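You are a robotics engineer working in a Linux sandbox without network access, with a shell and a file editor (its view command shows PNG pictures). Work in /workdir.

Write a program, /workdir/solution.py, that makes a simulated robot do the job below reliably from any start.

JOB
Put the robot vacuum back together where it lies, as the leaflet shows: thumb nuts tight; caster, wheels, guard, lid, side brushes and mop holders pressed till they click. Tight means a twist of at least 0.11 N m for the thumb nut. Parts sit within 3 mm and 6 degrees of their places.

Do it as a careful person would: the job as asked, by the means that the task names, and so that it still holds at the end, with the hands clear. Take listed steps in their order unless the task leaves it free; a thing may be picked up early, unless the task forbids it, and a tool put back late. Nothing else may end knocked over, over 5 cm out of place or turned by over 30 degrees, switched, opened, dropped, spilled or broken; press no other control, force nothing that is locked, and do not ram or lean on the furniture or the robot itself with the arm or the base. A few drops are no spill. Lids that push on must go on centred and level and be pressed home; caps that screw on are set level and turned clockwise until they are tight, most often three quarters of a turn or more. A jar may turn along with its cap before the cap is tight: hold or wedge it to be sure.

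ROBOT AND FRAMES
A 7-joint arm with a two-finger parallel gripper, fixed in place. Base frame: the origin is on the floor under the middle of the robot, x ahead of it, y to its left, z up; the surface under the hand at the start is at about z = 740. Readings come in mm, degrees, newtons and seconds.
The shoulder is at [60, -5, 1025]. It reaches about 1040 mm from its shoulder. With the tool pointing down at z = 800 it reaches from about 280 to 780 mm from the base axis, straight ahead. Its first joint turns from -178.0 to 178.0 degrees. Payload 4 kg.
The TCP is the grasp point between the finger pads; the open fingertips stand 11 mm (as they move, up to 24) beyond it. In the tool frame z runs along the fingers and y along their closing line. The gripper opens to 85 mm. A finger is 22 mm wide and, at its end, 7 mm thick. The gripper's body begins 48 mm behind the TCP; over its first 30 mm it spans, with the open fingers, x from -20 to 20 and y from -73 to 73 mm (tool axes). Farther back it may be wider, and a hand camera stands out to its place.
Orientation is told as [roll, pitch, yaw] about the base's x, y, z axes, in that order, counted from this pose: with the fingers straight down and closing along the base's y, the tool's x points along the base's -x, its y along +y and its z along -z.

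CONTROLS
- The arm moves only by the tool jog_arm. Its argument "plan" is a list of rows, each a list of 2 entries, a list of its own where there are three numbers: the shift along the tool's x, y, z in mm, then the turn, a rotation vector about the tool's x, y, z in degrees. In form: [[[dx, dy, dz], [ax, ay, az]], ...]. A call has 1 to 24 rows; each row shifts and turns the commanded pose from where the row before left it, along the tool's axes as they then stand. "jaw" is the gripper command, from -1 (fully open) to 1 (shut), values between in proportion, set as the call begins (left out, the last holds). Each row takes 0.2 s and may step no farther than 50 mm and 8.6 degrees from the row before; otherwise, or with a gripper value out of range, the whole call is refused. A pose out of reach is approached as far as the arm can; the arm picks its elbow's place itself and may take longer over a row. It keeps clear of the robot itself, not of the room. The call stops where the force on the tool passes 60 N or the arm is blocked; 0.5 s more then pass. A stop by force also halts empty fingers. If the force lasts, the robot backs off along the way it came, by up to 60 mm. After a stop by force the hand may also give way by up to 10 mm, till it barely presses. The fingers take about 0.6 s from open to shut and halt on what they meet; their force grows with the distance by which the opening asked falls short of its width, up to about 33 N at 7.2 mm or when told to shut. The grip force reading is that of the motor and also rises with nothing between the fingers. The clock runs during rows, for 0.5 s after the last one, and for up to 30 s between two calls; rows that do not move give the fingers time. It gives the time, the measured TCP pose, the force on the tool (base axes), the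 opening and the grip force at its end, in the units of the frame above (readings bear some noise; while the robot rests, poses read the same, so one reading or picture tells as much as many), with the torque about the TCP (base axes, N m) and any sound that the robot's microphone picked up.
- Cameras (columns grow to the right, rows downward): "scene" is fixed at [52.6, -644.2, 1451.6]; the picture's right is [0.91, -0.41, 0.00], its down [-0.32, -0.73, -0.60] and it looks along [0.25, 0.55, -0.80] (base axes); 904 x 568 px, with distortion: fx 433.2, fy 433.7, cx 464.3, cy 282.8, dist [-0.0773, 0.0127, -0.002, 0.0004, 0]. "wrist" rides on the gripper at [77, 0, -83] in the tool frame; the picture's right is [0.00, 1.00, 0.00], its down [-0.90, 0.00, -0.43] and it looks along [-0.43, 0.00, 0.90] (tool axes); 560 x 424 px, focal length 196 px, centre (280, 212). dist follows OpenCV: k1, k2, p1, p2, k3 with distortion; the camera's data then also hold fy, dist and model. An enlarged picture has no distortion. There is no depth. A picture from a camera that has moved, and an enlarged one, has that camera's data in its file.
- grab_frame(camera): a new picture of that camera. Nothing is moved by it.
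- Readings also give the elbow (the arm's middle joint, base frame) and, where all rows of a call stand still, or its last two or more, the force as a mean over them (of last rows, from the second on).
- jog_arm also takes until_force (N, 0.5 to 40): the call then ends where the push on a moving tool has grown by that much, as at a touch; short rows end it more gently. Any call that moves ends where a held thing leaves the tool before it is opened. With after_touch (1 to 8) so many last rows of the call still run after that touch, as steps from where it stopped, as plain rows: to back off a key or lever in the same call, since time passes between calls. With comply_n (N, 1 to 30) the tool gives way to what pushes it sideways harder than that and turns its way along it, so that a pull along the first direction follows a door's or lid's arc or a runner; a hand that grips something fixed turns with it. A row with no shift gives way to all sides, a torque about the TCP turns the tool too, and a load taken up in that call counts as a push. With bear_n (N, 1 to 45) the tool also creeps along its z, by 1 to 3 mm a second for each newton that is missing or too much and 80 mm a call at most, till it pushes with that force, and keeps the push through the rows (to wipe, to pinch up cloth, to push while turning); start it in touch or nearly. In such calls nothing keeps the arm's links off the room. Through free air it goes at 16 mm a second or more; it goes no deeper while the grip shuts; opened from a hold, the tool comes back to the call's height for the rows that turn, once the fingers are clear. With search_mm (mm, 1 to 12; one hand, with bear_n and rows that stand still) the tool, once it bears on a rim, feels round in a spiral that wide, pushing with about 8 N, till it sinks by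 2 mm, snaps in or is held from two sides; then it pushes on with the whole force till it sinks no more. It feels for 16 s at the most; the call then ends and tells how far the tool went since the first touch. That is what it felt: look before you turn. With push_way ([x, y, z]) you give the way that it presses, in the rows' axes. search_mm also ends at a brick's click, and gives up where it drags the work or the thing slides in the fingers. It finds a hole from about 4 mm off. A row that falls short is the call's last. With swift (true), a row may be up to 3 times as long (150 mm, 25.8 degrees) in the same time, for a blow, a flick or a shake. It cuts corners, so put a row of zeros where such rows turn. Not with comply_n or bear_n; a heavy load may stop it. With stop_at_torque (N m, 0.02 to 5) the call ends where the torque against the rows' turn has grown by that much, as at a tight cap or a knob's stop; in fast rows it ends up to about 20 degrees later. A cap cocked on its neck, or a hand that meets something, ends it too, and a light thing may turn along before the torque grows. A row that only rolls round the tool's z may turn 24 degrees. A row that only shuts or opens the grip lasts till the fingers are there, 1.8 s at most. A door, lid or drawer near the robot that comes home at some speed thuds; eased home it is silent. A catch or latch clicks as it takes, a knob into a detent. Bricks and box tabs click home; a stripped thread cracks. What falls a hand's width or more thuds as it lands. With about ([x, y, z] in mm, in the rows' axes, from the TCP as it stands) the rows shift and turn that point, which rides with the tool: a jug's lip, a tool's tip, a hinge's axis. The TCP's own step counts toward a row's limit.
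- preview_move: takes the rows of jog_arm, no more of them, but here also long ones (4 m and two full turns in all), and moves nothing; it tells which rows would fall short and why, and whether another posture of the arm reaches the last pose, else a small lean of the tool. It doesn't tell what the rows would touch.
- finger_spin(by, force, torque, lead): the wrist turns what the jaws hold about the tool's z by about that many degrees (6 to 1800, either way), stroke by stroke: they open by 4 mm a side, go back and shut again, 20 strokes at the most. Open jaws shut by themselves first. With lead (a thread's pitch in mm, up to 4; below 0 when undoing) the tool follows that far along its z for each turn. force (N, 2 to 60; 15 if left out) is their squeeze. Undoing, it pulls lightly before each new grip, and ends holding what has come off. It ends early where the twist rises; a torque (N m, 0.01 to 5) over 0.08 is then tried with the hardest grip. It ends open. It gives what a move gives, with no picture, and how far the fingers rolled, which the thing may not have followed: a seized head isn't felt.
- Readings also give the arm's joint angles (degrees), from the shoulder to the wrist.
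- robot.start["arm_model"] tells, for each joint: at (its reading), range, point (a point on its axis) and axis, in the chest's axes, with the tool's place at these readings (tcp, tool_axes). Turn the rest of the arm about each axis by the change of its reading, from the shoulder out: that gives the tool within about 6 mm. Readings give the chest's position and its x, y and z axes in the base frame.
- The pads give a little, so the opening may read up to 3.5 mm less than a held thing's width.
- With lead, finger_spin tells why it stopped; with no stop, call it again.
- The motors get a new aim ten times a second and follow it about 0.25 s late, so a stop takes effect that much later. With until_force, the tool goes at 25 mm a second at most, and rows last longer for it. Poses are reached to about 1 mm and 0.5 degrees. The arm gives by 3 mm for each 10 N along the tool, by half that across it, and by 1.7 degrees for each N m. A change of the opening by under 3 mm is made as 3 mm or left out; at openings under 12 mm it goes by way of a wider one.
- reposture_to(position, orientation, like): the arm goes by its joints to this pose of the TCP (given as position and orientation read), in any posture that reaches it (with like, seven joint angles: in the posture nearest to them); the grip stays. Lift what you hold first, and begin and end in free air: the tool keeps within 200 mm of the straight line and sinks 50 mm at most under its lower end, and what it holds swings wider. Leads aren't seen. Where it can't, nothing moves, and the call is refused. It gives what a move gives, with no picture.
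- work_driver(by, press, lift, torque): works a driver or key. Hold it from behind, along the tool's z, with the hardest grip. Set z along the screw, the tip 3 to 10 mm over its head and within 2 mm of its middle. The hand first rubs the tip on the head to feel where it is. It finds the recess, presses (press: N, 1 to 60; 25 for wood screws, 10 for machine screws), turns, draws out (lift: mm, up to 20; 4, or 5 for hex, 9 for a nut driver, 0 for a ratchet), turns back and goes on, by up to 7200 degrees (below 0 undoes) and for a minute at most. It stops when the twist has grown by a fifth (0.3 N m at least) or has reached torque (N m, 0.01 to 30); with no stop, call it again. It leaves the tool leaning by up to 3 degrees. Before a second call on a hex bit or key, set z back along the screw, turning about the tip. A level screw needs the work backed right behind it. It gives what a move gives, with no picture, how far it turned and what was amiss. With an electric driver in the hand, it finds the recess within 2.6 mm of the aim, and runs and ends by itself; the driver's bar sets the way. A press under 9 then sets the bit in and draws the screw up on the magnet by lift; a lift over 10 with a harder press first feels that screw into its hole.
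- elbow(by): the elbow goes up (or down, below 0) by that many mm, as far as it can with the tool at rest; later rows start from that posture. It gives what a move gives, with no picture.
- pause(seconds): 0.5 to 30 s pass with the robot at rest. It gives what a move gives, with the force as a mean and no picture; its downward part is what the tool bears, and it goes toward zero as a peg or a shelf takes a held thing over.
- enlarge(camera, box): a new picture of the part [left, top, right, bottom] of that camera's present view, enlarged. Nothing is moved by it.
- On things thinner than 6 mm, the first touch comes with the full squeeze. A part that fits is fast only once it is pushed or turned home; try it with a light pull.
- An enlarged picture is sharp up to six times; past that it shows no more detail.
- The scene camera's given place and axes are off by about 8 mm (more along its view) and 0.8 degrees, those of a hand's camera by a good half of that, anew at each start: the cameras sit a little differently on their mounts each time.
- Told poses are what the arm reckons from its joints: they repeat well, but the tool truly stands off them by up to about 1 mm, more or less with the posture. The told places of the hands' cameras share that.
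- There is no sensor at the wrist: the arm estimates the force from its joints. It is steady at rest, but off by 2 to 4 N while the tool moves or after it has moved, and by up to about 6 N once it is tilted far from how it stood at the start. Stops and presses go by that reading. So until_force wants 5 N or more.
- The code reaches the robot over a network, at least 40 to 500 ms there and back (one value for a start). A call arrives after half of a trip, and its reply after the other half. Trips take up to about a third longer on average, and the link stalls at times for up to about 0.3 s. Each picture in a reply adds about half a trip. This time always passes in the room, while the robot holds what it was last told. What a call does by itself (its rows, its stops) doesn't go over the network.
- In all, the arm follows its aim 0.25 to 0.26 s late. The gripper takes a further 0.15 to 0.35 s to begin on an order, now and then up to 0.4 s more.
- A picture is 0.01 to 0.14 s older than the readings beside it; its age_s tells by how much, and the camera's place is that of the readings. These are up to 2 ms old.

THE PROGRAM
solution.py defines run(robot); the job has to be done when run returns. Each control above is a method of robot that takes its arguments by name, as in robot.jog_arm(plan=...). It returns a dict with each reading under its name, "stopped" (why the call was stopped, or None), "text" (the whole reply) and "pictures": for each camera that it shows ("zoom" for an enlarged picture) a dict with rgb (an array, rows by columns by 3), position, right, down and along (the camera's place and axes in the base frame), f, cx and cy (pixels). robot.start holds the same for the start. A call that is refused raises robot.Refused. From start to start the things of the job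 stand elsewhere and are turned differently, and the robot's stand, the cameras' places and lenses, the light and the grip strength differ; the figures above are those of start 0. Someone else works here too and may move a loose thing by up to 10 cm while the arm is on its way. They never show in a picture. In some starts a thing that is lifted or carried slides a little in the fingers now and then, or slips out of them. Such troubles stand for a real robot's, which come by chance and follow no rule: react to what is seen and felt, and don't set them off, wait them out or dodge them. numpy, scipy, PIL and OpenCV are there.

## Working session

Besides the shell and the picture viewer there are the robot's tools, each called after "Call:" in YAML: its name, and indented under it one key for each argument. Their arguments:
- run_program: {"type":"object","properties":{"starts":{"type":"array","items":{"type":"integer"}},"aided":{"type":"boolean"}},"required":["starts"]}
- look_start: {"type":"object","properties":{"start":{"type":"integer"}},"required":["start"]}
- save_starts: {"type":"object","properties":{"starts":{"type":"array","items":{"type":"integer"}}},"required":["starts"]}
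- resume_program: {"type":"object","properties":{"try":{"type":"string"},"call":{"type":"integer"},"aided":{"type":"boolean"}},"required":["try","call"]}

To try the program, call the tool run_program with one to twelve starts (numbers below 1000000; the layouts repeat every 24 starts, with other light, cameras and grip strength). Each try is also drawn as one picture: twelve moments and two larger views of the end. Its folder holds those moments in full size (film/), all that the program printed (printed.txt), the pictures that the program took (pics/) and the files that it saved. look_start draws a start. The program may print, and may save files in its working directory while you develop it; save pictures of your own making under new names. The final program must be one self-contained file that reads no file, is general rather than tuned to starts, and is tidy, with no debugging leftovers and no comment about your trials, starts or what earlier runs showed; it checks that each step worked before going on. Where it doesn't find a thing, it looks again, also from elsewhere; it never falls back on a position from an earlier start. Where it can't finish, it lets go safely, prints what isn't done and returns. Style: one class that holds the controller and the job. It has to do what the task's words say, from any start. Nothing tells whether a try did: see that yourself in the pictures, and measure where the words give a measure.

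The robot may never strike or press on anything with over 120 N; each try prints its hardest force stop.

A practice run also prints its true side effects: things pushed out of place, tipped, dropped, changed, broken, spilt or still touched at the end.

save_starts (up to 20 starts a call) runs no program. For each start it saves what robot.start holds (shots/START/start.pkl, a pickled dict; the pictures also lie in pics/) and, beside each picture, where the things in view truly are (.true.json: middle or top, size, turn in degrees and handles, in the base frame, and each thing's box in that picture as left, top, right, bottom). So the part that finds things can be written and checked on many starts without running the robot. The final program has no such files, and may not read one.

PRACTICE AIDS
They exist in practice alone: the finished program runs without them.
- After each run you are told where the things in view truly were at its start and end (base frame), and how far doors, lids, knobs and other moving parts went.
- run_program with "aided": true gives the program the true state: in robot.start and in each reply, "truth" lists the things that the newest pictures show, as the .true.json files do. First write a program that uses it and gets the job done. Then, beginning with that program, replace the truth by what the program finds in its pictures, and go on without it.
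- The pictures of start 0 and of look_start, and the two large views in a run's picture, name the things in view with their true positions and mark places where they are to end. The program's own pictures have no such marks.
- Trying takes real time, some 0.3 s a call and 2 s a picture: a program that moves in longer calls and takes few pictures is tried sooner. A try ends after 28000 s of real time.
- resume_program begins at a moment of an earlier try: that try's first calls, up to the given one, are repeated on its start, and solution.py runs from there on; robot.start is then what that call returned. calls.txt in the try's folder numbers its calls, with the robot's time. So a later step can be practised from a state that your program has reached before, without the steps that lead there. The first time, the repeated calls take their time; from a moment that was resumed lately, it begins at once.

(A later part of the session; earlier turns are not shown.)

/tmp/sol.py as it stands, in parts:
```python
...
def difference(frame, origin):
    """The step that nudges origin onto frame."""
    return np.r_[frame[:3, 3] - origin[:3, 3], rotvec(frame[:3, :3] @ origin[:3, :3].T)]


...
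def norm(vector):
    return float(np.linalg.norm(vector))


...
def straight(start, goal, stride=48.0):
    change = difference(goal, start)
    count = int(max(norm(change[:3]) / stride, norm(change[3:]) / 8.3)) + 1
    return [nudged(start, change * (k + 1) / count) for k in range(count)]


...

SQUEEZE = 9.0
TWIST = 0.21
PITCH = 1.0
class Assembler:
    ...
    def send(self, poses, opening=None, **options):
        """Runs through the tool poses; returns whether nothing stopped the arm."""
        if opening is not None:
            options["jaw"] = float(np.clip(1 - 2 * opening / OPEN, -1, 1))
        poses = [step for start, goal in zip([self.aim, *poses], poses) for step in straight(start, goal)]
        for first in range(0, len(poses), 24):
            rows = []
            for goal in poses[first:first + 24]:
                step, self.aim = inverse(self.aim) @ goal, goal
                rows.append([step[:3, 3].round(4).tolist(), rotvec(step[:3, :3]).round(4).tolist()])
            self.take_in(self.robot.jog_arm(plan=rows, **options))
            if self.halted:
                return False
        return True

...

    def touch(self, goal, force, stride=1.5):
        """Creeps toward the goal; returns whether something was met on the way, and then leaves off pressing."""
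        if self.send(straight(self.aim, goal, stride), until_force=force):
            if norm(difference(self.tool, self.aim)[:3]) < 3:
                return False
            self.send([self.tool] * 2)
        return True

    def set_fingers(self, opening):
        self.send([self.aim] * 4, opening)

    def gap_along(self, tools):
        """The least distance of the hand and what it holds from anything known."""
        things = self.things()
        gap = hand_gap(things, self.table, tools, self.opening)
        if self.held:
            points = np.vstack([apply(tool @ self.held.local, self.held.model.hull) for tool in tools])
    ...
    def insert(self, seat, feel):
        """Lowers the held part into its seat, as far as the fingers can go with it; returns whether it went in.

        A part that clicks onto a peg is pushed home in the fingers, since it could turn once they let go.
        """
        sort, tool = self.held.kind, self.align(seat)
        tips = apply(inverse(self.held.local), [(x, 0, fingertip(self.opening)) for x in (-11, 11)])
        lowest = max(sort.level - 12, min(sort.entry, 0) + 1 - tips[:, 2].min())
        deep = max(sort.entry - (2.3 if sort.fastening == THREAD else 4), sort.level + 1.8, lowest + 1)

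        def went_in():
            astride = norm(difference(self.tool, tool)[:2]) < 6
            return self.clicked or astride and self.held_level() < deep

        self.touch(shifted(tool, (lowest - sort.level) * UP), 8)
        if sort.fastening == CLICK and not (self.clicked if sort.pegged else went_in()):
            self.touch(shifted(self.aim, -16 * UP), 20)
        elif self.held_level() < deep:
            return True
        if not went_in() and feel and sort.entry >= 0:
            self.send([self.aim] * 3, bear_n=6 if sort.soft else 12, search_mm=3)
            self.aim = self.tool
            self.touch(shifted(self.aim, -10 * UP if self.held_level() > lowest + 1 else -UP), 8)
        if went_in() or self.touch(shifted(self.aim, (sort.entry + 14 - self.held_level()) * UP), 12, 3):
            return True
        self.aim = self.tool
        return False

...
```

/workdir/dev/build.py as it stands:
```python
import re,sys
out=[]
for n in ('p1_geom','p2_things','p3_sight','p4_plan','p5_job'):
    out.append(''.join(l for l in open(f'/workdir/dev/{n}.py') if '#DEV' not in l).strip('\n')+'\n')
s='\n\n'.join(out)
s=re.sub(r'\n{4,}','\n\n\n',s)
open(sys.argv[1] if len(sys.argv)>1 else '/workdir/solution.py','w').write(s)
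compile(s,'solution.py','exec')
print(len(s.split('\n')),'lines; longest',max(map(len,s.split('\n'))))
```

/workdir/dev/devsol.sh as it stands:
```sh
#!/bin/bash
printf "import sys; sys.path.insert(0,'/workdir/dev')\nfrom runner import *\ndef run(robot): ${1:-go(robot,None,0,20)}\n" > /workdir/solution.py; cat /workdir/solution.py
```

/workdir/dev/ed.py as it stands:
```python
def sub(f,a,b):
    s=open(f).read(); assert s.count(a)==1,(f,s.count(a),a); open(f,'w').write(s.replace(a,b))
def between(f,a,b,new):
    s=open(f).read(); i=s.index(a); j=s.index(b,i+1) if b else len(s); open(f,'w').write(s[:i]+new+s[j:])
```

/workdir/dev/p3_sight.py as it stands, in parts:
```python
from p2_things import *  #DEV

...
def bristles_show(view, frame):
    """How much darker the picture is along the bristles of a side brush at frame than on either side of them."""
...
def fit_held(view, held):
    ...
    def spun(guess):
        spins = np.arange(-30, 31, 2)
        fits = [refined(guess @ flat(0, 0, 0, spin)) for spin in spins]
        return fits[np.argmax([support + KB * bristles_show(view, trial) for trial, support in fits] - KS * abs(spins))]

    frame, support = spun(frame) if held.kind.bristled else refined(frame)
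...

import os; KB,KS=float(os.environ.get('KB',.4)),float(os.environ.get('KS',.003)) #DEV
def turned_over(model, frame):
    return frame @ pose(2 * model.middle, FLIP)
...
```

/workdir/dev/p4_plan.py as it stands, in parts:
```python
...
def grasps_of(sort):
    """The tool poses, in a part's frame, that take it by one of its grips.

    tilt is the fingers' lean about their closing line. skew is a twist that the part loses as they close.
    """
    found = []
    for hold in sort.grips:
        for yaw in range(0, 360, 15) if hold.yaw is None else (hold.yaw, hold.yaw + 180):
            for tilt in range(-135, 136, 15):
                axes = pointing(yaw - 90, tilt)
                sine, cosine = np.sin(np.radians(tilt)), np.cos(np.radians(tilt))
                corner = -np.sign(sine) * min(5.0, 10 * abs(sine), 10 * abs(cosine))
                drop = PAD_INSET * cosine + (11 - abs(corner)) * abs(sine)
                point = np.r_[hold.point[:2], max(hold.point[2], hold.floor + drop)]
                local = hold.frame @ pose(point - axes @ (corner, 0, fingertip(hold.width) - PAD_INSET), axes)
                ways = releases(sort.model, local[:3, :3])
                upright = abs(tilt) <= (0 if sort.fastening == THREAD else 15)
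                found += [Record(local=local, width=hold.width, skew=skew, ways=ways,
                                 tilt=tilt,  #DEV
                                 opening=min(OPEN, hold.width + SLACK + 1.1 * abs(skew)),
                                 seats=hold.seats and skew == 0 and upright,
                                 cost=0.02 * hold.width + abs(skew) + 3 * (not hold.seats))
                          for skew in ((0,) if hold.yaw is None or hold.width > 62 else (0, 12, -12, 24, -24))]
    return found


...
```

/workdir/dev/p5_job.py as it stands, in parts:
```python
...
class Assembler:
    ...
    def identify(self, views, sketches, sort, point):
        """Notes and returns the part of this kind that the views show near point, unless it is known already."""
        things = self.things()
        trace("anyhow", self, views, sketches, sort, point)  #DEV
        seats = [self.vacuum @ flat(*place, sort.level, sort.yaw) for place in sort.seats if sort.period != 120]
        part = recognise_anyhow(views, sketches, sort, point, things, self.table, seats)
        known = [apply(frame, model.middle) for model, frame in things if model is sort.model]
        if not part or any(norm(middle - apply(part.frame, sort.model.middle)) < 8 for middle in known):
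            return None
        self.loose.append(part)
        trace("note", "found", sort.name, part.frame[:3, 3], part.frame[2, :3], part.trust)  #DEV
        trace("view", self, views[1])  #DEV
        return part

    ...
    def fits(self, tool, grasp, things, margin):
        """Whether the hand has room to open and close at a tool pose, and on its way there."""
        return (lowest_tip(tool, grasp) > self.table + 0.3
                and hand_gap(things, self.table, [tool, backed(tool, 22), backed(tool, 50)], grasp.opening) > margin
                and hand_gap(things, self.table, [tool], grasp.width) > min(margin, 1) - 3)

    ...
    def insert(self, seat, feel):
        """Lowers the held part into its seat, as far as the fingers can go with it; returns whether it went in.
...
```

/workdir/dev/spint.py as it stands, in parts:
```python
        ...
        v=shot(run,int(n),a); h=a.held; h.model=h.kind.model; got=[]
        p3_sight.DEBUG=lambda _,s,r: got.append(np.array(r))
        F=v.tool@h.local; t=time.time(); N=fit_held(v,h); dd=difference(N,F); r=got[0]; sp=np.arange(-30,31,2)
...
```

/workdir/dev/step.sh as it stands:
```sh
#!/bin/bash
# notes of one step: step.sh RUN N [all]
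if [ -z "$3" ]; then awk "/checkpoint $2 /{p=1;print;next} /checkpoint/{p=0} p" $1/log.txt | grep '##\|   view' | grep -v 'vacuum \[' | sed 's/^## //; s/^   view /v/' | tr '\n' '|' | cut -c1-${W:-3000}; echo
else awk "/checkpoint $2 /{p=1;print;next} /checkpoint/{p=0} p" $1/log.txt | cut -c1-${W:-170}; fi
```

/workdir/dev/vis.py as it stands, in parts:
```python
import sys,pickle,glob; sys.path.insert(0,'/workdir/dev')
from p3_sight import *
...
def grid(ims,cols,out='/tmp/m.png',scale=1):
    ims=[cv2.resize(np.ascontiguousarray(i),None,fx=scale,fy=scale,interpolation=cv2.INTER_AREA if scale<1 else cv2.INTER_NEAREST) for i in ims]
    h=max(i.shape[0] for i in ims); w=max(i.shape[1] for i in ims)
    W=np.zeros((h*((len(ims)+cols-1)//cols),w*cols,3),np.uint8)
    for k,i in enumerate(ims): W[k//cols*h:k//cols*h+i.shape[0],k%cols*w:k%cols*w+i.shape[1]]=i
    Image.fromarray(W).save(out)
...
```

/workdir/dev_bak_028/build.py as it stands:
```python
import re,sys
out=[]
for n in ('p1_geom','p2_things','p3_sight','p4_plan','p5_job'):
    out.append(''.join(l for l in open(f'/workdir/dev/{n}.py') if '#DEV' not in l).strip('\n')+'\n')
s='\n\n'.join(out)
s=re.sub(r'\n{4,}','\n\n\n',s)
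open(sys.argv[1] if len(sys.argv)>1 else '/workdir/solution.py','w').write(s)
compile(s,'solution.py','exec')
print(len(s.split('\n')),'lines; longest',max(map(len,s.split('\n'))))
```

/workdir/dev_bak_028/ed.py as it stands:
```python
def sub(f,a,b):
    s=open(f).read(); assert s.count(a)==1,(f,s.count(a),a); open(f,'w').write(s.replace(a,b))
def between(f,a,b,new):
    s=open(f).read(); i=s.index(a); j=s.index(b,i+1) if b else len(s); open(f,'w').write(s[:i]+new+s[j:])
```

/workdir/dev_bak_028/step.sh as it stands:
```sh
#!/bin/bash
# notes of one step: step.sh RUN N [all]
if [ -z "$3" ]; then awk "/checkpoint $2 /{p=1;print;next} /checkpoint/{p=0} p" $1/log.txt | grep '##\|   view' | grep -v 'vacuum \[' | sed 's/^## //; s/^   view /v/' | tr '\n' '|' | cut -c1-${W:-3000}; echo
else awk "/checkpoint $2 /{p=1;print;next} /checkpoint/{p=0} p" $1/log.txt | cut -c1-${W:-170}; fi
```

```bash
cd /workdir/dev && cat > /tmp/e6.py <<'EOF'
import sys; sys.path.insert(0,'/workdir/dev')
from ed import *
G,T,S,P,J=[f'/workdir/dev/{n}.py' for n in ('p1_geom','p2_things','p3_sight','p4_plan','p5_job')]
sub(S,"""        return fits[np.argmax([support + KB * bristles_show(view, trial) for trial, support in fits] - KS * abs(spins))]
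""","""        merits = [support for _, support in fits] - 0.003 * np.abs(spins)
        rough = spins[np.argmax(merits + [0.4 * bristles_show(view, trial) for trial, _ in fits])]
        return fits[np.argmax(merits - 0.02 * np.maximum(np.abs(spins - rough) - 4, 0))]
""")
sub(S,"""import os; KB,KS=float(os.environ.get('KB',.4)),float(os.environ.get('KS',.003)) #DEV
""","")
sub(P,"""                upright = abs(tilt)""","""                hiding = 4 * sort.bristled * (1 + np.cos(np.radians(3 * (yaw - 90))))
                upright = abs(tilt)""")
sub(P,"cost=0.02 * hold.width + abs(skew) + 3 * (not hold.seats))","cost=0.02 * hold.width + abs(skew) + 3 * (not hold.seats) + hiding)")
sub(P,"""skew is a twist that the part loses as they close.
""","""skew is a twist that the part loses as they close.
    A side brush is best held so that the camera sees two of its arms.
""")
sub(J,"for place in sort.seats if sort.period != 120]","for place in sort.seats if not sort.bristled]")
EOF
python /tmp/e6.py; time OMP_NUM_THREADS=1 python spint2.py $(cd ../runs; ls -d 029* 027* 024* 022* 020* 019* 2>/dev/null); cd ..; for r in 029_start66; do grep -n "60 N\|passe" runs/$r/log.txt | cut -c1-220; done; grep -B7 -A3 "force on the tool passed\|passed 60" runs/029_start66/log.txt | cut -c1-200 | head -40
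```

```text
183 rms [0.64 1.08 0.98 1.18 1.12 1.1 ] over 4: [0 0 0 2 2 1] xy>1 [ 0  1  1 40 40  1]
019_start4 205 z823 arm 45 [ 0.  1.  1. -5. -5.  1.]
024_start49 272 z825 arm 30 [ 0. -1. -1.  5.  1. -1.]
024_start59 181 z844 arm -46 [ 0.  3. -1.  3.  3.  9.]
029_start66 208 z825 arm 15 [ 0.  1.  1.  1. -7.  1.]
1089:   t1716 [500.90 -20.70 844.80] lean 0 F [-0.30 -1.60 8.10] w 0.00 30.60 j3 1 j7 -12 err 31.7 stopped in row 12: the force on the tool passed its limit at 63 N (the readings are from after the stop) {'stops so far':
1138:   t1766 [498.10 -232.70 844.80] lean 0 F [-1.40 -0.20 7.40] w 0.00 30.70 j3 -8 j7 7 err 31.7 stopped in row 13: the force on the tool passed its limit at 61 N (the readings are from after the stop) {'stops so far':
   t1703 [499.90 -19.90 835.40] lean 0 F [1.90 -2.00 3.80] w 25.60 32.70 j3 1 j7 -12 err 11.5 stopped in row 11: TOUCH 
## lowered 0.86 5 -3.87 False
## lowered 0.86 5 -3.87 False
   t1705 [500.00 -19.90 835.40] lean 0 F [2.20 -2.00 2.70] w 35.60 0.00 j3 1 j7 -12 err 0.1  
   t1706 [499.40 -19.70 885.70] lean 1 F [1.80 -2.10 1.90] w 35.60 0.00 j3 1 j7 -12 err 0.4  
   t1708 [500.10 -20.30 867.50] lean 0 F [1.60 -1.70 1.50] w 0.00 33.10 j3 1 j7 -12 err 0.7  
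   t1713 [500.20 -20.70 844.80] lean 0 F [-5.30 -1.20 28.40] w 0.00 30.90 j3 1 j7 -12 err 12.5  {'heard': 'snap'}
   t1716 [500.90 -20.70 844.80] lean 0 F [-0.30 -1.60 8.10] w 0.00 30.60 j3 1 j7 -12 err 31.7 stopped in row 12: the force on the tool passed its limit at 63 N (the readings are from after the stop) {
## pushed -0.26 True
   t1717 [500.70 -20.20 867.00] lean 0 F [0.10 -1.00 2.10] w 0.00 33.10 j3 1 j7 -12 err 1.2  {'stops so far': '1, the hardest at 63 N'}
#### checkpoint 13 call 909
--
   t1753 [499.20 -232.00 835.50] lean 0 F [1.30 -1.90 3.10] w 26.00 36.50 j3 -8 j7 7 err 16.1 stopped in row 9: TOUCH {'stops so far': '1, the hardest at 63 N'}
## lowered 0.79 5 -4.00 False
## lowered 0.79 5 -4.00 False
   t1755 [499.30 -231.90 834.50] lean 0 F [0.60 -2.40 1.60] w 36.00 0.10 j3 -8 j7 7 err 1.0  {'stops so far': '1, the hardest at 63 N'}
   t1756 [499.00 -232.20 885.40] lean 0 F [0.70 -2.20 2.50] w 36.00 0.10 j3 -9 j7 8 err 0.2  {'stops so far': '1, the hardest at 63 N'}
   t1758 [498.70 -232.00 867.50] lean 0 F [1.50 -2.60 1.00] w 0.00 32.80 j3 -8 j7 7 err 0.7  {'stops so far': '1, the hardest at 63 N'}
   t1763 [498.10 -232.00 844.70] lean 0 F [-4.50 1.80 24.80] w 0.00 31.00 j3 -8 j7 7 err 12.4  {'heard': 'snap', 'stops so far': '1, the hardest at 63 N'}
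   t1766 [498.10 -232.70 844.80] lean 0 F [-1.40 -0.20 7.40] w 0.00 30.70 j3 -8 j7 7 err 31.7 stopped in row 13: the force on the tool passed its limit at 61 N (the readings are from after the stop) {
## pushed -0.34 True
   t1767 [500.60 -231.50 867.50] lean 0 F [1.40 -0.40 2.00] w 0.00 32.90 j3 -8 j7 8 err 1.9  {'stops so far': '2, the hardest at 63 N'}
#### checkpoint 14 call 945
real	3m36.654s
user	7m4.200s
sys	0m0.473s
```

```bash
cd /workdir && cat > /tmp/e7.py <<'EOF'
import sys; sys.path.insert(0,'/workdir/dev')
from ed import *
G,T,S,P,J=[f'/workdir/dev/{n}.py' for n in ('p1_geom','p2_things','p3_sight','p4_plan','p5_job')]
between(J,"    def touch(self, goal","    def set_fingers",'''    def touch(self, goal, force, stride=1.5):
        """Creeps toward the goal; returns whether something was met on the way, and then leaves off pressing.

        On a way that takes several calls, the push that has built up counts toward the force.
        """
        path, before = straight(self.aim, goal, stride), np.array(self.state["ft_force"])
        for first in range(0, len(path), ROWS):
            left = max(force - norm(self.state["ft_force"] - before), min(force, 10))
            if not self.send(path[first:first + ROWS], until_force=left):
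                return True
        if norm(difference(self.tool, self.aim)[:3]) < 3:
            return False
        self.send([self.tool] * 2)
        return True

''')
sub(J,"""range(0, len(poses), 24):
            rows = []
            for goal in poses[first:first + 24]:""","""range(0, len(poses), ROWS):
            rows = []
            for goal in poses[first:first + ROWS]:""")
sub(J,"SQUEEZE = 9.0\n","ROWS = 24\nSQUEEZE = 9.0\n")
sub(J,"A part that clicks onto a peg is pushed home in the fingers, since it could turn once they let go.","A part that clicks onto a peg is pushed well down in the fingers, so that it cannot turn once they let go.")
EOF
python /tmp/e7.py; python dev/build.py /tmp/sol.py; python dev/lint.py /tmp/sol.py; grep -n '.\{121,\}' /tmp/sol.py; dev/devsol.sh "go(robot,None,0,20)"
```

```text
2040 lines; longest 120
unused method __init__
unused function run
no doc __init__
unused record fields []
import sys; sys.path.insert(0,'/workdir/dev')
from runner import *
def run(robot): go(robot,None,0,20)
```

Call:
run_program:
  starts: [77,78,79,80,81,82]
  aided: true

```text
start 77: the program ran to its end; ended at 2044 s after 944 calls; force stops 0; side effects: none; picture: runs/030_start77/film.png
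truly, at the start (base frame, mm): robot vacuum middle [467.0, -77.0, 780.0], turned -90.0 degrees; battery pack middle [636.0, 217.0, 755.0], turned -178.0 degrees; battery cover middle [444.0, 350.0, 747.0], turned -91.0 degrees; brush roller middle [258.0, 189.0, 754.0], turned -99.0 degrees; water cartridge middle [640.0, -561.0, 756.0], turned -85.0 degrees; dust cassette middle [273.0, -333.0, 760.0], turned 162.0 degrees; foam filter middle [392.0, -323.0, 746.0], turned -77.0 degrees; pleated filter middle [564.0, -428.0, 747.0], turned -89.0 degrees; mop pad middle [589.0, -327.0, 747.0], turned 124.0 degrees; mop pad middle [551.0, -538.0, 747.0], turned 62.0 degrees; thumb nut middle [429.0, 141.0, 746.0], turned -136.0 degrees; thumb nut middle [353.0, 378.0, 746.0], turned 164.0 degrees; ball caster middle [477.0, 472.0, 755.0], turned -150.0 degrees; drive wheel middle [516.0, 174.0, 758.0], turned 51.0 degrees; drive wheel middle [548.0, 364.0, 758.0], turned 17.0 degrees; roller guard middle [357.0, 220.0, 748.0], turned -91.0 degrees
truly, at the end (base frame, mm): robot vacuum middle [467.0, -78.0, 780.0], turned -90.0 degrees; battery cover middle [547.0, -78.0, 813.0], turned -90.0 degrees; brush roller middle [467.0, -77.0, 793.0], turned 90.0 degrees; water cartridge middle [409.0, -78.0, 800.0], turned -90.0 degrees; dust cassette middle [359.0, -79.0, 786.0], turned 90.0 degrees; mop pad middle [380.0, 15.0, 817.0], turned 154.0 degrees; mop pad middle [381.0, -171.0, 817.0], turned 92.0 degrees; thumb nut middle [547.0, -26.0, 816.0], turned -167.0 degrees; thumb nut middle [547.0, -128.0, 816.0], turned 89.0 degrees; ball caster middle [599.0, -77.0, 807.0], turned 90.0 degrees; drive wheel middle [468.0, -205.0, 807.0], turned 90.0 degrees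; drive wheel middle [466.0, 49.0, 807.0], turned 90.0 degrees; roller guard middle [467.0, -78.0, 810.0], turned 90.0 degrees; side brush middle [562.0, 37.0, 814.0], turned 90.0 degrees; side brush middle [564.0, -175.0, 814.0], turned 90.0 degrees; cassette lid middle [359.0, -79.0, 812.0], turned 90.0 degrees

start 78: the program ran to its end; ended at 1926 s after 945 calls; force stops 0; side effects: none; picture: runs/030_start78/film.png
truly, at the start (base frame, mm): robot vacuum middle [588.0, -74.0, 780.0], turned -178.0 degrees; battery pack middle [665.0, 419.0, 755.0], turned 144.0 degrees; battery cover middle [477.0, 460.0, 747.0], turned 96.0 degrees; brush roller middle [346.0, 139.0, 754.0], turned -88.0 degrees; water cartridge middle [420.0, -385.0, 756.0], turned -88.0 degrees; dust cassette middle [359.0, -273.0, 760.0], turned -85.0 degrees; foam filter middle [486.0, -333.0, 746.0], turned -68.0 degrees; pleated filter middle [435.0, -504.0, 747.0], turned -68.0 degrees; mop pad middle [710.0, -331.0, 747.0], turned -160.0 degrees; mop pad middle [683.0, -426.0, 747.0], turned -59.0 degrees; thumb nut middle [353.0, 398.0, 746.0], turned -179.0 degrees; thumb nut middle [575.0, 380.0, 746.0], turned 153.0 degrees; ball caster middle [526.0, 310.0, 755.0], turned 97.0 degrees; drive wheel middle [701.0, 166.0, 758.0], turned 139.0 degrees; drive wheel middle [703.0, 274.0, 758.0], turned 94.0 degrees; roller guard middle [439.0, 219.0, 748.0], turned -85.0 degrees
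truly, at the end (base frame, mm): robot vacuum middle [588.0, -74.0, 780.0], turned -178.0 degrees; battery cover middle [590.0, -155.0, 813.0], turned 2.0 degrees; brush roller middle [589.0, -74.0, 793.0], turned -179.0 degrees; water cartridge middle [587.0, -17.0, 800.0], turned 2.0 degrees; dust cassette middle [586.0, 35.0, 786.0], turned 2.0 degrees; mop pad middle [493.0, 11.0, 817.0], turned -127.0 degrees; mop pad middle [680.0, 16.0, 817.0], turned -26.0 degrees; thumb nut middle [540.0, -156.0, 816.0], turned 91.0 degrees; thumb nut middle [642.0, -153.0, 816.0], turned 92.0 degrees; ball caster middle [592.0, -206.0, 807.0], turned 91.0 degrees; drive wheel middle [715.0, -71.0, 807.0], turned 2.0 degrees; drive wheel middle [461.0, -78.0, 807.0], turned 2.0 degrees; roller guard middle [588.0, -74.0, 810.0], turned -179.0 degrees; side brush middle [493.0, -173.0, 814.0], turned 1.0 degrees; side brush middle [693.0, -161.0, 814.0], turned 122.0 degrees; cassette lid middle [586.0, 35.0, 813.0], turned 1.0 degrees

start 79: the program ran to its end; ended at 2362 s after 1187 calls; force stops 0; side effects: none; picture: runs/030_start79/film.png
truly, at the start (base frame, mm): robot vacuum middle [487.0, 215.0, 780.0], turned -89.0 degrees; battery pack middle [454.0, 431.0, 755.0], turned -177.0 degrees; battery cover middle [439.0, 557.0, 747.0], turned -84.0 degrees; brush roller middle [246.0, 463.0, 754.0], turned 83.0 degrees; water cartridge middle [787.0, -45.0, 756.0], turned -176.0 degrees; dust cassette middle [256.0, 3.0, 760.0], turned -77.0 degrees; foam filter middle [356.0, -37.0, 746.0], turned -106.0 degrees; pleated filter middle [269.0, -110.0, 747.0], turned -91.0 degrees; mop pad middle [620.0, -14.0, 747.0], turned -101.0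 degrees; mop pad middle [562.0, -149.0, 747.0], turned -79.0 degrees; thumb nut middle [422.0, 773.0, 746.0], turned -65.0 degrees; thumb nut middle [306.0, 752.0, 746.0], turned -125.0 degrees; ball caster middle [253.0, 692.0, 755.0], turned 95.0 degrees; drive wheel middle [583.0, 483.0, 758.0], turned -135.0 degrees; drive wheel middle [667.0, 607.0, 758.0], turned 87.0 degrees; roller guard middle [344.0, 566.0, 748.0], turned -88.0 degrees
truly, at the end (base frame, mm): robot vacuum middle [488.0, 215.0, 780.0], turned -89.0 degrees; battery cover middle [569.0, 215.0, 813.0], turned -89.0 degrees; brush roller middle [488.0, 215.0, 793.0], turned 90.0 degrees; water cartridge middle [430.0, 214.0, 800.0], turned -89.0 degrees; dust cassette middle [379.0, 214.0, 786.0], turned -89.0 degrees; mop pad middle [402.0, 121.0, 817.0], turned -83.0 degrees; mop pad middle [400.0, 308.0, 817.0], turned -19.0 degrees; thumb nut middle [568.0, 165.0, 816.0], turned -18.0 degrees; thumb nut middle [567.0, 267.0, 816.0], turned -178.0 degrees; ball caster middle [620.0, 216.0, 807.0], turned 90.0 degrees; drive wheel middle [486.0, 342.0, 807.0], turned 91.0 degrees; drive wheel middle [489.0, 88.0, 807.0], turned -89.0 degrees; roller guard middle [488.0, 215.0, 810.0], turned -89.0 degrees; side brush middle [592.0, 106.0, 814.0], turned -29.0 degrees; side brush middle [576.0, 318.0, 814.0], turned -149.0 degrees; cassette lid middle [379.0, 214.0, 812.0], turned -89.0 degrees

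start 80: the program ran to its end; ended at 2255 s after 1077 calls; force stops 0; side effects: none; picture: runs/030_start80/film.png
truly, at the start (base frame, mm): robot vacuum middle [505.0, -71.0, 780.0], turned -89.0 degrees; battery pack middle [550.0, 145.0, 755.0], turned 169.0 degrees; battery cover middle [537.0, 399.0, 747.0], turned 19.0 degrees; brush roller middle [307.0, 203.0, 754.0], turned -91.0 degrees; water cartridge middle [511.0, -597.0, 756.0], turned 163.0 degrees; dust cassette middle [325.0, -332.0, 760.0], turned -105.0 degrees; foam filter middle [432.0, -299.0, 746.0], turned -110.0 degrees; pleated filter middle [330.0, -443.0, 747.0], turned -90.0 degrees; mop pad middle [738.0, -448.0, 747.0], turned 12.0 degrees; mop pad middle [444.0, -440.0, 747.0], turned -110.0 degrees; thumb nut middle [488.0, 227.0, 746.0], turned -170.0 degrees; thumb nut middle [673.0, 310.0, 746.0], turned -74.0 degrees; ball caster middle [500.0, 316.0, 755.0], turned -162.0 degrees; drive wheel middle [595.0, 262.0, 758.0], turned 4.0 degrees; drive wheel middle [397.0, 414.0, 758.0], turned -158.0 degrees; roller guard middle [395.0, 237.0, 748.0], turned -84.0 degrees
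truly, at the end (base frame, mm): robot vacuum middle [506.0, -71.0, 780.0], turned -89.0 degrees; battery cover middle [586.0, -70.0, 813.0], turned -89.0 degrees; brush roller middle [506.0, -71.0, 793.0], turned 91.0 degrees; water cartridge middle [448.0, -73.0, 800.0], turned -89.0 degrees; dust cassette middle [397.0, -74.0, 786.0], turned -89.0 degrees; mop pad middle [417.0, 20.0, 817.0], turned -110.0 degrees; mop pad middle [422.0, -166.0, 817.0], turned -94.0 degrees; thumb nut middle [587.0, -120.0, 816.0], turned 132.0 degrees; thumb nut middle [585.0, -18.0, 816.0], turned -118.0 degrees; ball caster middle [638.0, -68.0, 807.0], turned -179.0 degrees; drive wheel middle [503.0, 56.0, 807.0], turned 91.0 degrees; drive wheel middle [508.0, -198.0, 807.0], turned 91.0 degrees; roller guard middle [506.0, -71.0, 810.0], turned 91.0 degrees; side brush middle [597.0, -179.0, 814.0], turned -149.0 degrees; side brush middle [606.0, 34.0, 814.0], turned -26.0 degrees; cassette lid middle [397.0, -74.0, 812.0], turned -89.0 degrees

start 81: the program ran to its end; ended at 1804 s after 954 calls; force stops 0; side effects: none; picture: runs/030_start81/film.png
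truly, at the start (base frame, mm): robot vacuum middle [518.0, 175.0, 780.0], turned -89.0 degrees; battery pack middle [506.0, 401.0, 755.0], turned 44.0 degrees; battery cover middle [500.0, 528.0, 747.0], turned -87.0 degrees; brush roller middle [299.0, 444.0, 754.0], turned -96.0 degrees; water cartridge middle [679.0, -355.0, 756.0], turned -26.0 degrees; dust cassette middle [330.0, -177.0, 760.0], turned -24.0 degrees; foam filter middle [340.0, -68.0, 746.0], turned 91.0 degrees; pleated filter middle [495.0, -347.0, 747.0], turned 127.0 degrees; mop pad middle [621.0, -52.0, 747.0], turned -84.0 degrees; mop pad middle [628.0, -153.0, 747.0], turned -101.0 degrees; thumb nut middle [716.0, 549.0, 746.0], turned 43.0 degrees; thumb nut middle [497.0, 681.0, 746.0], turned -158.0 degrees; ball caster middle [322.0, 624.0, 755.0], turned -56.0 degrees; drive wheel middle [627.0, 432.0, 758.0], turned 93.0 degrees; drive wheel middle [595.0, 564.0, 758.0], turned -160.0 degrees; roller guard middle [394.0, 463.0, 748.0], turned -96.0 degrees
truly, at the end (base frame, mm): robot vacuum middle [518.0, 175.0, 780.0], turned -89.0 degrees; battery cover middle [599.0, 176.0, 813.0], turned -89.0 degrees; brush roller middle [519.0, 175.0, 793.0], turned -89.0 degrees; water cartridge middle [461.0, 175.0, 800.0], turned 91.0 degrees; dust cassette middle [410.0, 173.0, 786.0], turned 91.0 degrees; mop pad middle [431.0, 267.0, 817.0], turned -53.0 degrees; mop pad middle [434.0, 81.0, 817.0], turned -70.0 degrees; thumb nut middle [599.0, 125.0, 816.0], turned -108.0 degrees; thumb nut middle [597.0, 227.0, 816.0], turned 35.0 degrees; ball caster middle [650.0, 177.0, 807.0], turned -89.0 degrees; drive wheel middle [520.0, 48.0, 807.0], turned -89.0 degrees;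 drive wheel middle [516.0, 302.0, 807.0], turned 91.0 degrees; roller guard middle [518.0, 175.0, 810.0], turned -89.0 degrees; side brush middle [616.0, 79.0, 814.0], turned 91.0 degrees; side brush middle [606.0, 279.0, 814.0], turned -149.0 degrees; cassette lid middle [410.0, 173.0, 812.0], turned -89.0 degrees

start 82: the program ran to its end; ended at 2222 s after 1019 calls; force stops 0; side effects: none; picture: runs/030_start82/film.png
truly, at the start (base frame, mm): robot vacuum middle [477.0, -176.0, 780.0], turned -89.0 degrees; battery pack middle [715.0, 208.0, 755.0], turned -30.0 degrees; battery cover middle [605.0, 337.0, 747.0], turned 114.0 degrees; brush roller middle [315.0, 100.0, 754.0], turned -88.0 degrees; water cartridge middle [510.0, -671.0, 756.0], turned 101.0 degrees; dust cassette middle [327.0, -400.0, 760.0], turned -14.0 degrees; foam filter middle [441.0, -429.0, 746.0], turned -81.0 degrees; pleated filter middle [423.0, -556.0, 747.0], turned -88.0 degrees; mop pad middle [626.0, -402.0, 747.0], turned -92.0 degrees; mop pad middle [665.0, -488.0, 747.0], turned -110.0 degrees; thumb nut middle [269.0, 11.0, 746.0], turned -26.0 degrees; thumb nut middle [370.0, 321.0, 746.0], turned -119.0 degrees; ball caster middle [307.0, 237.0, 760.0], turned -61.0 degrees; drive wheel middle [653.0, 65.0, 758.0], turned -162.0 degrees; drive wheel middle [577.0, 187.0, 758.0], turned 124.0 degrees; roller guard middle [434.0, 114.0, 748.0], turned -84.0 degrees
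truly, at the end (base frame, mm): robot vacuum middle [477.0, -176.0, 780.0], turned -89.0 degrees; battery cover middle [558.0, -175.0, 813.0], turned 91.0 degrees; brush roller middle [477.0, -175.0, 793.0], turned 92.0 degrees; water cartridge middle [420.0, -177.0, 800.0], turned -89.0 degrees; dust cassette middle [369.0, -178.0, 786.0], turned -89.0 degrees; mop pad middle [393.0, -271.0, 817.0], turned -106.0 degrees; mop pad middle [389.0, -85.0, 817.0], turned -63.0 degrees; thumb nut middle [558.0, -225.0, 816.0], turned -84.0 degrees; thumb nut middle [556.0, -123.0, 816.0], turned 167.0 degrees; ball caster middle [609.0, -173.0, 807.0], turned -89.0 degrees; drive wheel middle [480.0, -303.0, 807.0], turned 91.0 degrees; drive wheel middle [474.0, -49.0, 807.0], turned 91.0 degrees; roller guard middle [477.0, -176.0, 810.0], turned 91.0 degrees; side brush middle [583.0, -283.0, 814.0], turned -28.0 degrees; side brush middle [578.0, -71.0, 814.0], turned -28.0 degrees; cassette lid middle [369.0, -178.0, 812.0], turned -89.0 degrees
```

```bash
cd /workdir && python dev/build.py; for r in runs/030_*; do echo "$r snaps $(grep -c "snap" $r/log.txt) thuds $(grep -c thud $r/log.txt) twist $(grep '## spun' $r/log.txt | grep -c twist)"; grep "TROUBLE\|FAILED\|wrong counts\|SHOVE\|forget" $r/log.txt | sed 's/## //' | tr '\n' '|' | cut -c1-600; echo; grep '## pushed' $r/log.txt | awk '{printf "%s%s ",$3,substr($4,1,1)}'; echo; done; cat runs/030_*/log.txt | grep -o "'heard': '[^']*'" | sort | uniq -c;  cat runs/030_*/log.txt | grep '## spun' | grep twist | cut -c1-250 | head -4; grep -h -B1 "## pushed" runs/030_*/log.txt | grep -o "F \[[^]]*\]" | awk '{print $4+0}' | sort -n | tail -3
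```

```text
2040 lines; longest 120
runs/030_start77 snaps 9 thuds 0 twist 2
wrong counts {}|

-0.31F -0.09T -0.30F -0.05F 0.26T 0.30T -0.01F 0.91T 0.24F -2.64F -4.05F -0.07T -0.28T -0.21T -0.13T -0.35T -0.40T -0.68T -0.71F -0.81F 
runs/030_start78 snaps 9 thuds 0 twist 2
wrong counts {}|

-0.25F -0.07T 0.23F -0.21F 0.23T 0.23T 0.04F 0.93T 0.23F -1.84F -3.63F 1.49T 0.50T 0.33T 0.04T -0.00T -0.42T -0.66T -0.37F -0.69F 
runs/030_start79 snaps 9 thuds 2 twist 2
wrong counts {}|TROUBLE ball caster it no longer lies where it was seen|TROUBLE battery pack it slipped out of the fingers|TROUBLE battery pack it slipped out of the fingers|TROUBLE thumb nut it slipped out of the fingers|TROUBLE drive wheel it slipped out of the fingers|

-0.19F -0.26T 0.03F -0.07F 0.38T 0.18T 0.09F 0.87T 0.08F -2.98F -3.69F 0.29T 0.15T 0.11T -0.24T -0.53T -0.46T -0.39T -0.22F -0.32F 
runs/030_start80 snaps 9 thuds 0 twist 2
wrong counts {}|TROUBLE ball caster the fingers did not close on it|TROUBLE drive wheel it slipped out of the fingers|

-0.46F 0.27T 0.06F 0.11F 0.51T 0.49T 0.38F 1.08T 0.40F -2.10F -3.75F 0.33T 0.47T 0.31T 0.36T 0.31T -0.05T -0.07T -0.07F -0.10F 
runs/030_start81 snaps 9 thuds 0 twist 2
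wrong counts {}|

-0.05F 0.13T -0.20F 0.25F 0.05T 0.40T -0.15F -1.03T 0.03F -2.81F -3.67F 0.34T 0.11T 0.26T 0.05T -0.23T -0.24T -0.25T -0.45F -0.43F 
runs/030_start82 snaps 9 thuds 0 twist 2
forget pleated filter 0.82 0.12|forget thumb nut 0.30 0.70|wrong counts {'pleated filter': 0}|forget thumb nut 0.33 0.59|forget thumb nut 0.40 0.44|forget thumb nut 0.37 0.51|

-0.21F 0.39T -0.17F -0.06F -0.06T -0.03T 0.01F 0.26T -0.17F -2.41F -4.10F 0.21T 0.63T 0.38T 0.19T 0.04T -0.16T -0.21T -0.63F -0.29F 
     54 'heard': 'snap'
      2 'heard': 'thud'
## spun [-0.38 -0.85 3.76] 0.57 352.00 the twist at the wrist rose to the torque asked for
## spun [0.54 -0.59 5.10] 0.10 342.00 the twist at the wrist rose to the torque asked for
## spun [-0.29 -0.18 3.53] 0.50 512.00 the twist at the wrist rose to the torque asked for
## spun [-0.71 0.02 2.33] 0.42 352.00 the twist at the wrist rose to the torque asked for
6.2
6.8
7.1
```

```bash
cd /workdir && grep -n -A1 "forget" runs/030_start82/log.txt | cut -c1-100; W=1500 dev/step.sh runs/030_start82 4;  W=1500 dev/step.sh runs/030_start82 5; W=1000 dev/step.sh runs/030_start82 10; W=1500 dev/step.sh runs/030_start80 1; W=1000 dev/step.sh runs/030_start79 1
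```

```text
59:## forget pleated filter 0.82 0.12
60-   view 5
--
75:## forget thumb nut 0.30 0.70
76-   view 10
--
309:## forget thumb nut 0.33 0.59
310-   view 53
--
375:## forget thumb nut 0.40 0.44
376-   view 63
--
381:## forget thumb nut 0.37 0.51
382-   view 64
#### checkpoint 4 call 259|deck 0.72 [-0.74 0.01 0.12 0.00 0.00 -0.03]|forget thumb nut 0.33 0.59|v53|v54|located thumb nut [372.63 320.84 740.71] 1.00 1.68|v55|ribs 0.23 top 1.00|v56|move thumb nut final True tilt 0 skew 0|v57|approach [-0.13 -0.01 0.00 -0.00 0.00 -0.00] 0.82|gripped thumb nut 22.50 22.90 32.10 [0.02 0.68 0.13]|hold [-0.03 -0.03 -0.69 -0.00 -0.00 0.00]|v58|hold [-0.00 -0.01 -0.07 0.00 -0.01 0.00]|v59|v60|hold [-0.00 0.00 -0.02 0.00 -0.01 0.00]|v61|v62|spun [-0.87 0.36 7.74] 0.22 360.00 |spun [-1.27 0.46 4.74] 0.67 720.00 |spun [-1.37 0.26 3.54] 0.78 720.00 |spun [-0.87 0.36 3.74] 0.36 342.00 the twist at the wrist rose to the torque asked for|pushed -0.06 True|

#### checkpoint 5 call 311|deck 0.71 [-0.98 0.24 -0.12 0.00 0.00 -0.10]|forget thumb nut 0.40 0.44|v63|forget thumb nut 0.37 0.51|v64|v65|on table? [272.77 9.92 755.71]|any 1|found thumb nut [270.13 9.58 738.78] [-0.00 -0.00 1.00] 1.24|v66|ribs 0.17 top 1.00|v67|move thumb nut final False tilt 165 skew 0|v68|approach [-0.25 0.38 0.00 -0.00 0.00 0.00] 0.71|gripped thumb nut 21.80 22.90 29.40 [-0.71 0.29 0.10]|hold [-0.07 -0.05 -1.39 -0.00 0.01 0.00]|v69|hold [-0.02 -0.02 -0.14 0.00 -0.00 -0.00]|v70|set down -1.28|v71|v72|on deck? 26.49 60.80 216.11 160.01|on deck? 85.81 58.26 -18.34 6.59|any 2|on deck? 25.36 59.03 215.35 150.73|on deck? 78.33 49.83 -0.45 3.62|any 3|on deck? 27.79 24.37 237.08 190.59|on deck? 59.53 -20.48 142.76 56.69|on table? [420.71 339.70 755.71]|any 4|found thumb nut [420.11 339.63 739.78] [0.02 0.05 1.00] 1.09|v73|ribs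 0.25 top 1.00|v74|move thumb nut final True tilt 0 skew 0|v75|approach [-0.53 -0.12 0.00 0.00 -0.00 -0.00] 0.71|gripped thumb nut 22.50 22.90 27.10 [-0.19 0.20 0.51]|hold [-0.03 -0.01 -0.79 -0.00 0.01 0.00]|v76|hold [0.01 -0.01 -0.09 -0.00 0.00 0.00]|v77|v78|hold [0.01 -0.01 -0.03 -0.00 0.00 0.00]|v79|v80|lowered 12.08 11.70 -0.62 False|lowered 12.08 11.70 -0.62 False|hold [0.01 0.00 -0.01 -0.00 0.01 0.00]|v81|v82|hold [0.01 -0.01 -0.01 -0.00 0.01 0.00]|v83|v84|lowered 12.12 11.70 -0.59 False|searched 8.22 [-0.9, 0.4, -4.0] it sank and bears again, or is held from t|lowered 8.22 11.70 -0.59 False|spun [-0.92 0.53 6.27] 1.04 360.00 |spun [-1

#### checkpoint 10 call 589|deck 0.68 [-0.19 0.10 -0.29 0.00 0.00 0.05]|v117|located pleated filter [422.61 -557.97 740.71] 1.00 1.73|v118|move pleated filter final True tilt 0 skew 0|v119|approach [0.02 0.14 0.00 0.00 0.00 -0.02] 0.83|gripped pleated filter 42 41.90 32.30 [-0.77 -0.16 -0.22]|hold [0.13 0.05 -0.47 -0.00 -0.84 -0.32]|v120|hold [0.16 -0.16 -0.01 0.01 -0.05 -0.27]|v121|v122|host [-0.03 0.11 0.00 -0.00 -0.00 -0.03]|hold [0.12 0.03 -0.07 -0.01 0.08 0.02]|v123|v124|host [0.01 0.01 0.00 -0.00 0.00 -0.00]|pushed -4.10 False|

#### checkpoint 1 call 139|deck 0.88 [0.15 0.38 -0.67 -0.00 0.00 0.04]|v24|located ball caster [520.66 323.33 755.46] -0.00 1.82|v25|move ball caster final False tilt -90 skew 0|v26|approach [-0.06 -0.43 0.01 -0.00 0.00 -0.30] 0.87|gripped ball caster 30 21.30 0.20 [0.33 0.74 0.27]|TROUBLE ball caster the fingers did not close on it|v27|v28|on deck? 12.98 130.05 112.26 24.50|on deck? 34.23 -6.46 256.75 465.58|on deck? 51.02 14.60 199.91 271.44|on deck? 49.09 118.27 120.55 54.85|on deck? 50.79 -4.76 215.14 336.88|on deck? 109.76 38.28 72.99 135.58|on deck? 43.28 129.77 108.70 37.68|on deck? 42.33 -5.78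 243.61 429.73|on deck? 87.97 32.10 119.82 173.42|on table? [535.70 264.97 755.41]|any 1|found ball caster [551.37 270.38 754.17] [-1.00 0.01 0.00] 1.23|v29|move ball caster final False tilt -90 skew 0|v30|approach [-0.37 -0.31 0.01 0.00 -0.00 0.31] 0.84|gripped ball caster 30 30.00 34.50 [-0.10 0.52 0.32]|hold [0.02 0.02 -2.18 -0.04 3.24 0.10]|v31|hold [-0.17 -0.01 1.82 0.13 -0.99 -0.14]|v32|set down 0.41|v33|v34|on deck? 171.49 193.55 -18.81 8.75|on deck? 6.78 -20.37 369.70 38466.45|on deck? 63.51 99.94 95.62 209.87|on deck? 53.04 83.52 141.58 117.09|on deck? 31.93 -7.71 275.98 589.11|on deck? -10.65 132.82 -16.36 30.50|on deck? 128.74 79.93 91.42 36.69|on deck? 90.14 -21.22 131.85 216.28|on deck? 66.67 51.74 118.81 166.08|on table? [682.39 139.41 755.41]|any 2|found ball caster [699.49 133.57 754.78] [1.00 0.01 0.00] 1.24|v35|move ball caster final False tilt 60 skew 0|v36|app

#### checkpoint 1 call 136|deck 0.97 [-0.48 -0.08 -0.25 0.00 0.00 0.03]|v24|located ball caster [253.52 671.78 754.77] -0.00 1.68|v25|move ball caster final False tilt 105 skew 0|v26|approach [0.82 -0.10 0.00 0.00 -0.00 -0.30] 0.91|gripped ball caster 30 30.00 32.60 [-0.18 -0.07 0.16]|hold [0.49 0.15 0.02 0.00 0.00 0.09]|v27|hold [0.13 0.03 -0.04 0.01 0.04 -0.01]|v28|set down 0.20|v29|located ball caster [330.50 383.69 754.77] 0.00 1.73|v30|move ball caster final False tilt 60 skew 0|v31|approach [2.25 5.08 -0.02 -0.00 0.00 0.80] 0.10|TROUBLE ball caster it no longer lies where it was seen|v32|v33|on deck? -164.98 114.11 -17.78 5.72|on deck? 23.17 23.24 238.46 427.25|on deck? 17.39 33.21 189.74 194.99|on deck? 132.64 28.14 36.02 56.42|on deck? 2.35 -0.37 175.74 51.30|on deck? 67.52 -28.60 113.76 66.85|on table? [308.61 330.17 754.72]|any 1|found ball caster [302.67 319.21 754.87] [-1.00 -0.00 -0.00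] 1.25|v34|move ball caster final False tilt -90 skew 0|v35|approach [-0.02 -0.43 0.01 -0
```

```bash
cd /workdir && grep "## mount\|## lens\|## vacuum " runs/030_start82/log.txt | head -5; grep -h "## lens" runs/030_start{77,78,79,80,81}/log.txt; python - <<'EOF'
import sys; sys.path.insert(0,'dev')
from vis import *
grid([np.array(Image.open('runs/030_start82/v%03d.jpg'%n)) for n in (5,10,53,63,64,65,66,73,80)],3)
EOF
```

```text
## vacuum 0.75 0.88
## mount [76.85 0.04 -83.04] [0.11 0.76 0.00]
## lens [1.26 -1.71 -0.63 -0.30 0.15 0.03] [477.28 -177.42 804.69]
## lens [1.28 -1.18 -2.58 -0.31 0.14 0.05] [477.32 -177.44 806.71]
## vacuum [0.35 0.39 -0.03 -0.00 -0.00 0.05] 0.99
## lens [-0.58 1.32 2.08 -0.18 -0.45 0.20] [466.05 -76.19 806.47]
## lens [-0.58 1.06 2.88 -0.18 -0.45 0.20] [465.98 -76.18 805.62]
## lens [-1.69 -1.60 -3.50 0.05 -0.34 0.02] [587.77 -73.75 805.13]
## lens [-1.69 -1.42 -4.16 0.05 -0.35 0.02] [587.78 -73.75 805.81]
## lens [0.54 0.38 5.17 -0.31 0.04 -0.16] [486.48 215.07 806.61]
## lens [0.54 0.14 6.03 -0.31 0.05 -0.17] [486.46 215.05 805.72]
## lens [2.12 -1.82 -4.79 -0.56 -0.64 -0.32] [506.31 -71.52 803.74]
## lens [2.12 -1.10 -7.36 -0.56 -0.64 -0.30] [506.37 -71.53 806.41]
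## lens [-1.57 0.97 11.62 -0.02 0.06 -0.47] [517.56 174.68 806.09]
## lens [-1.57 0.84 12.08 -0.02 0.06 -0.47] [517.55 174.67 805.62]
```

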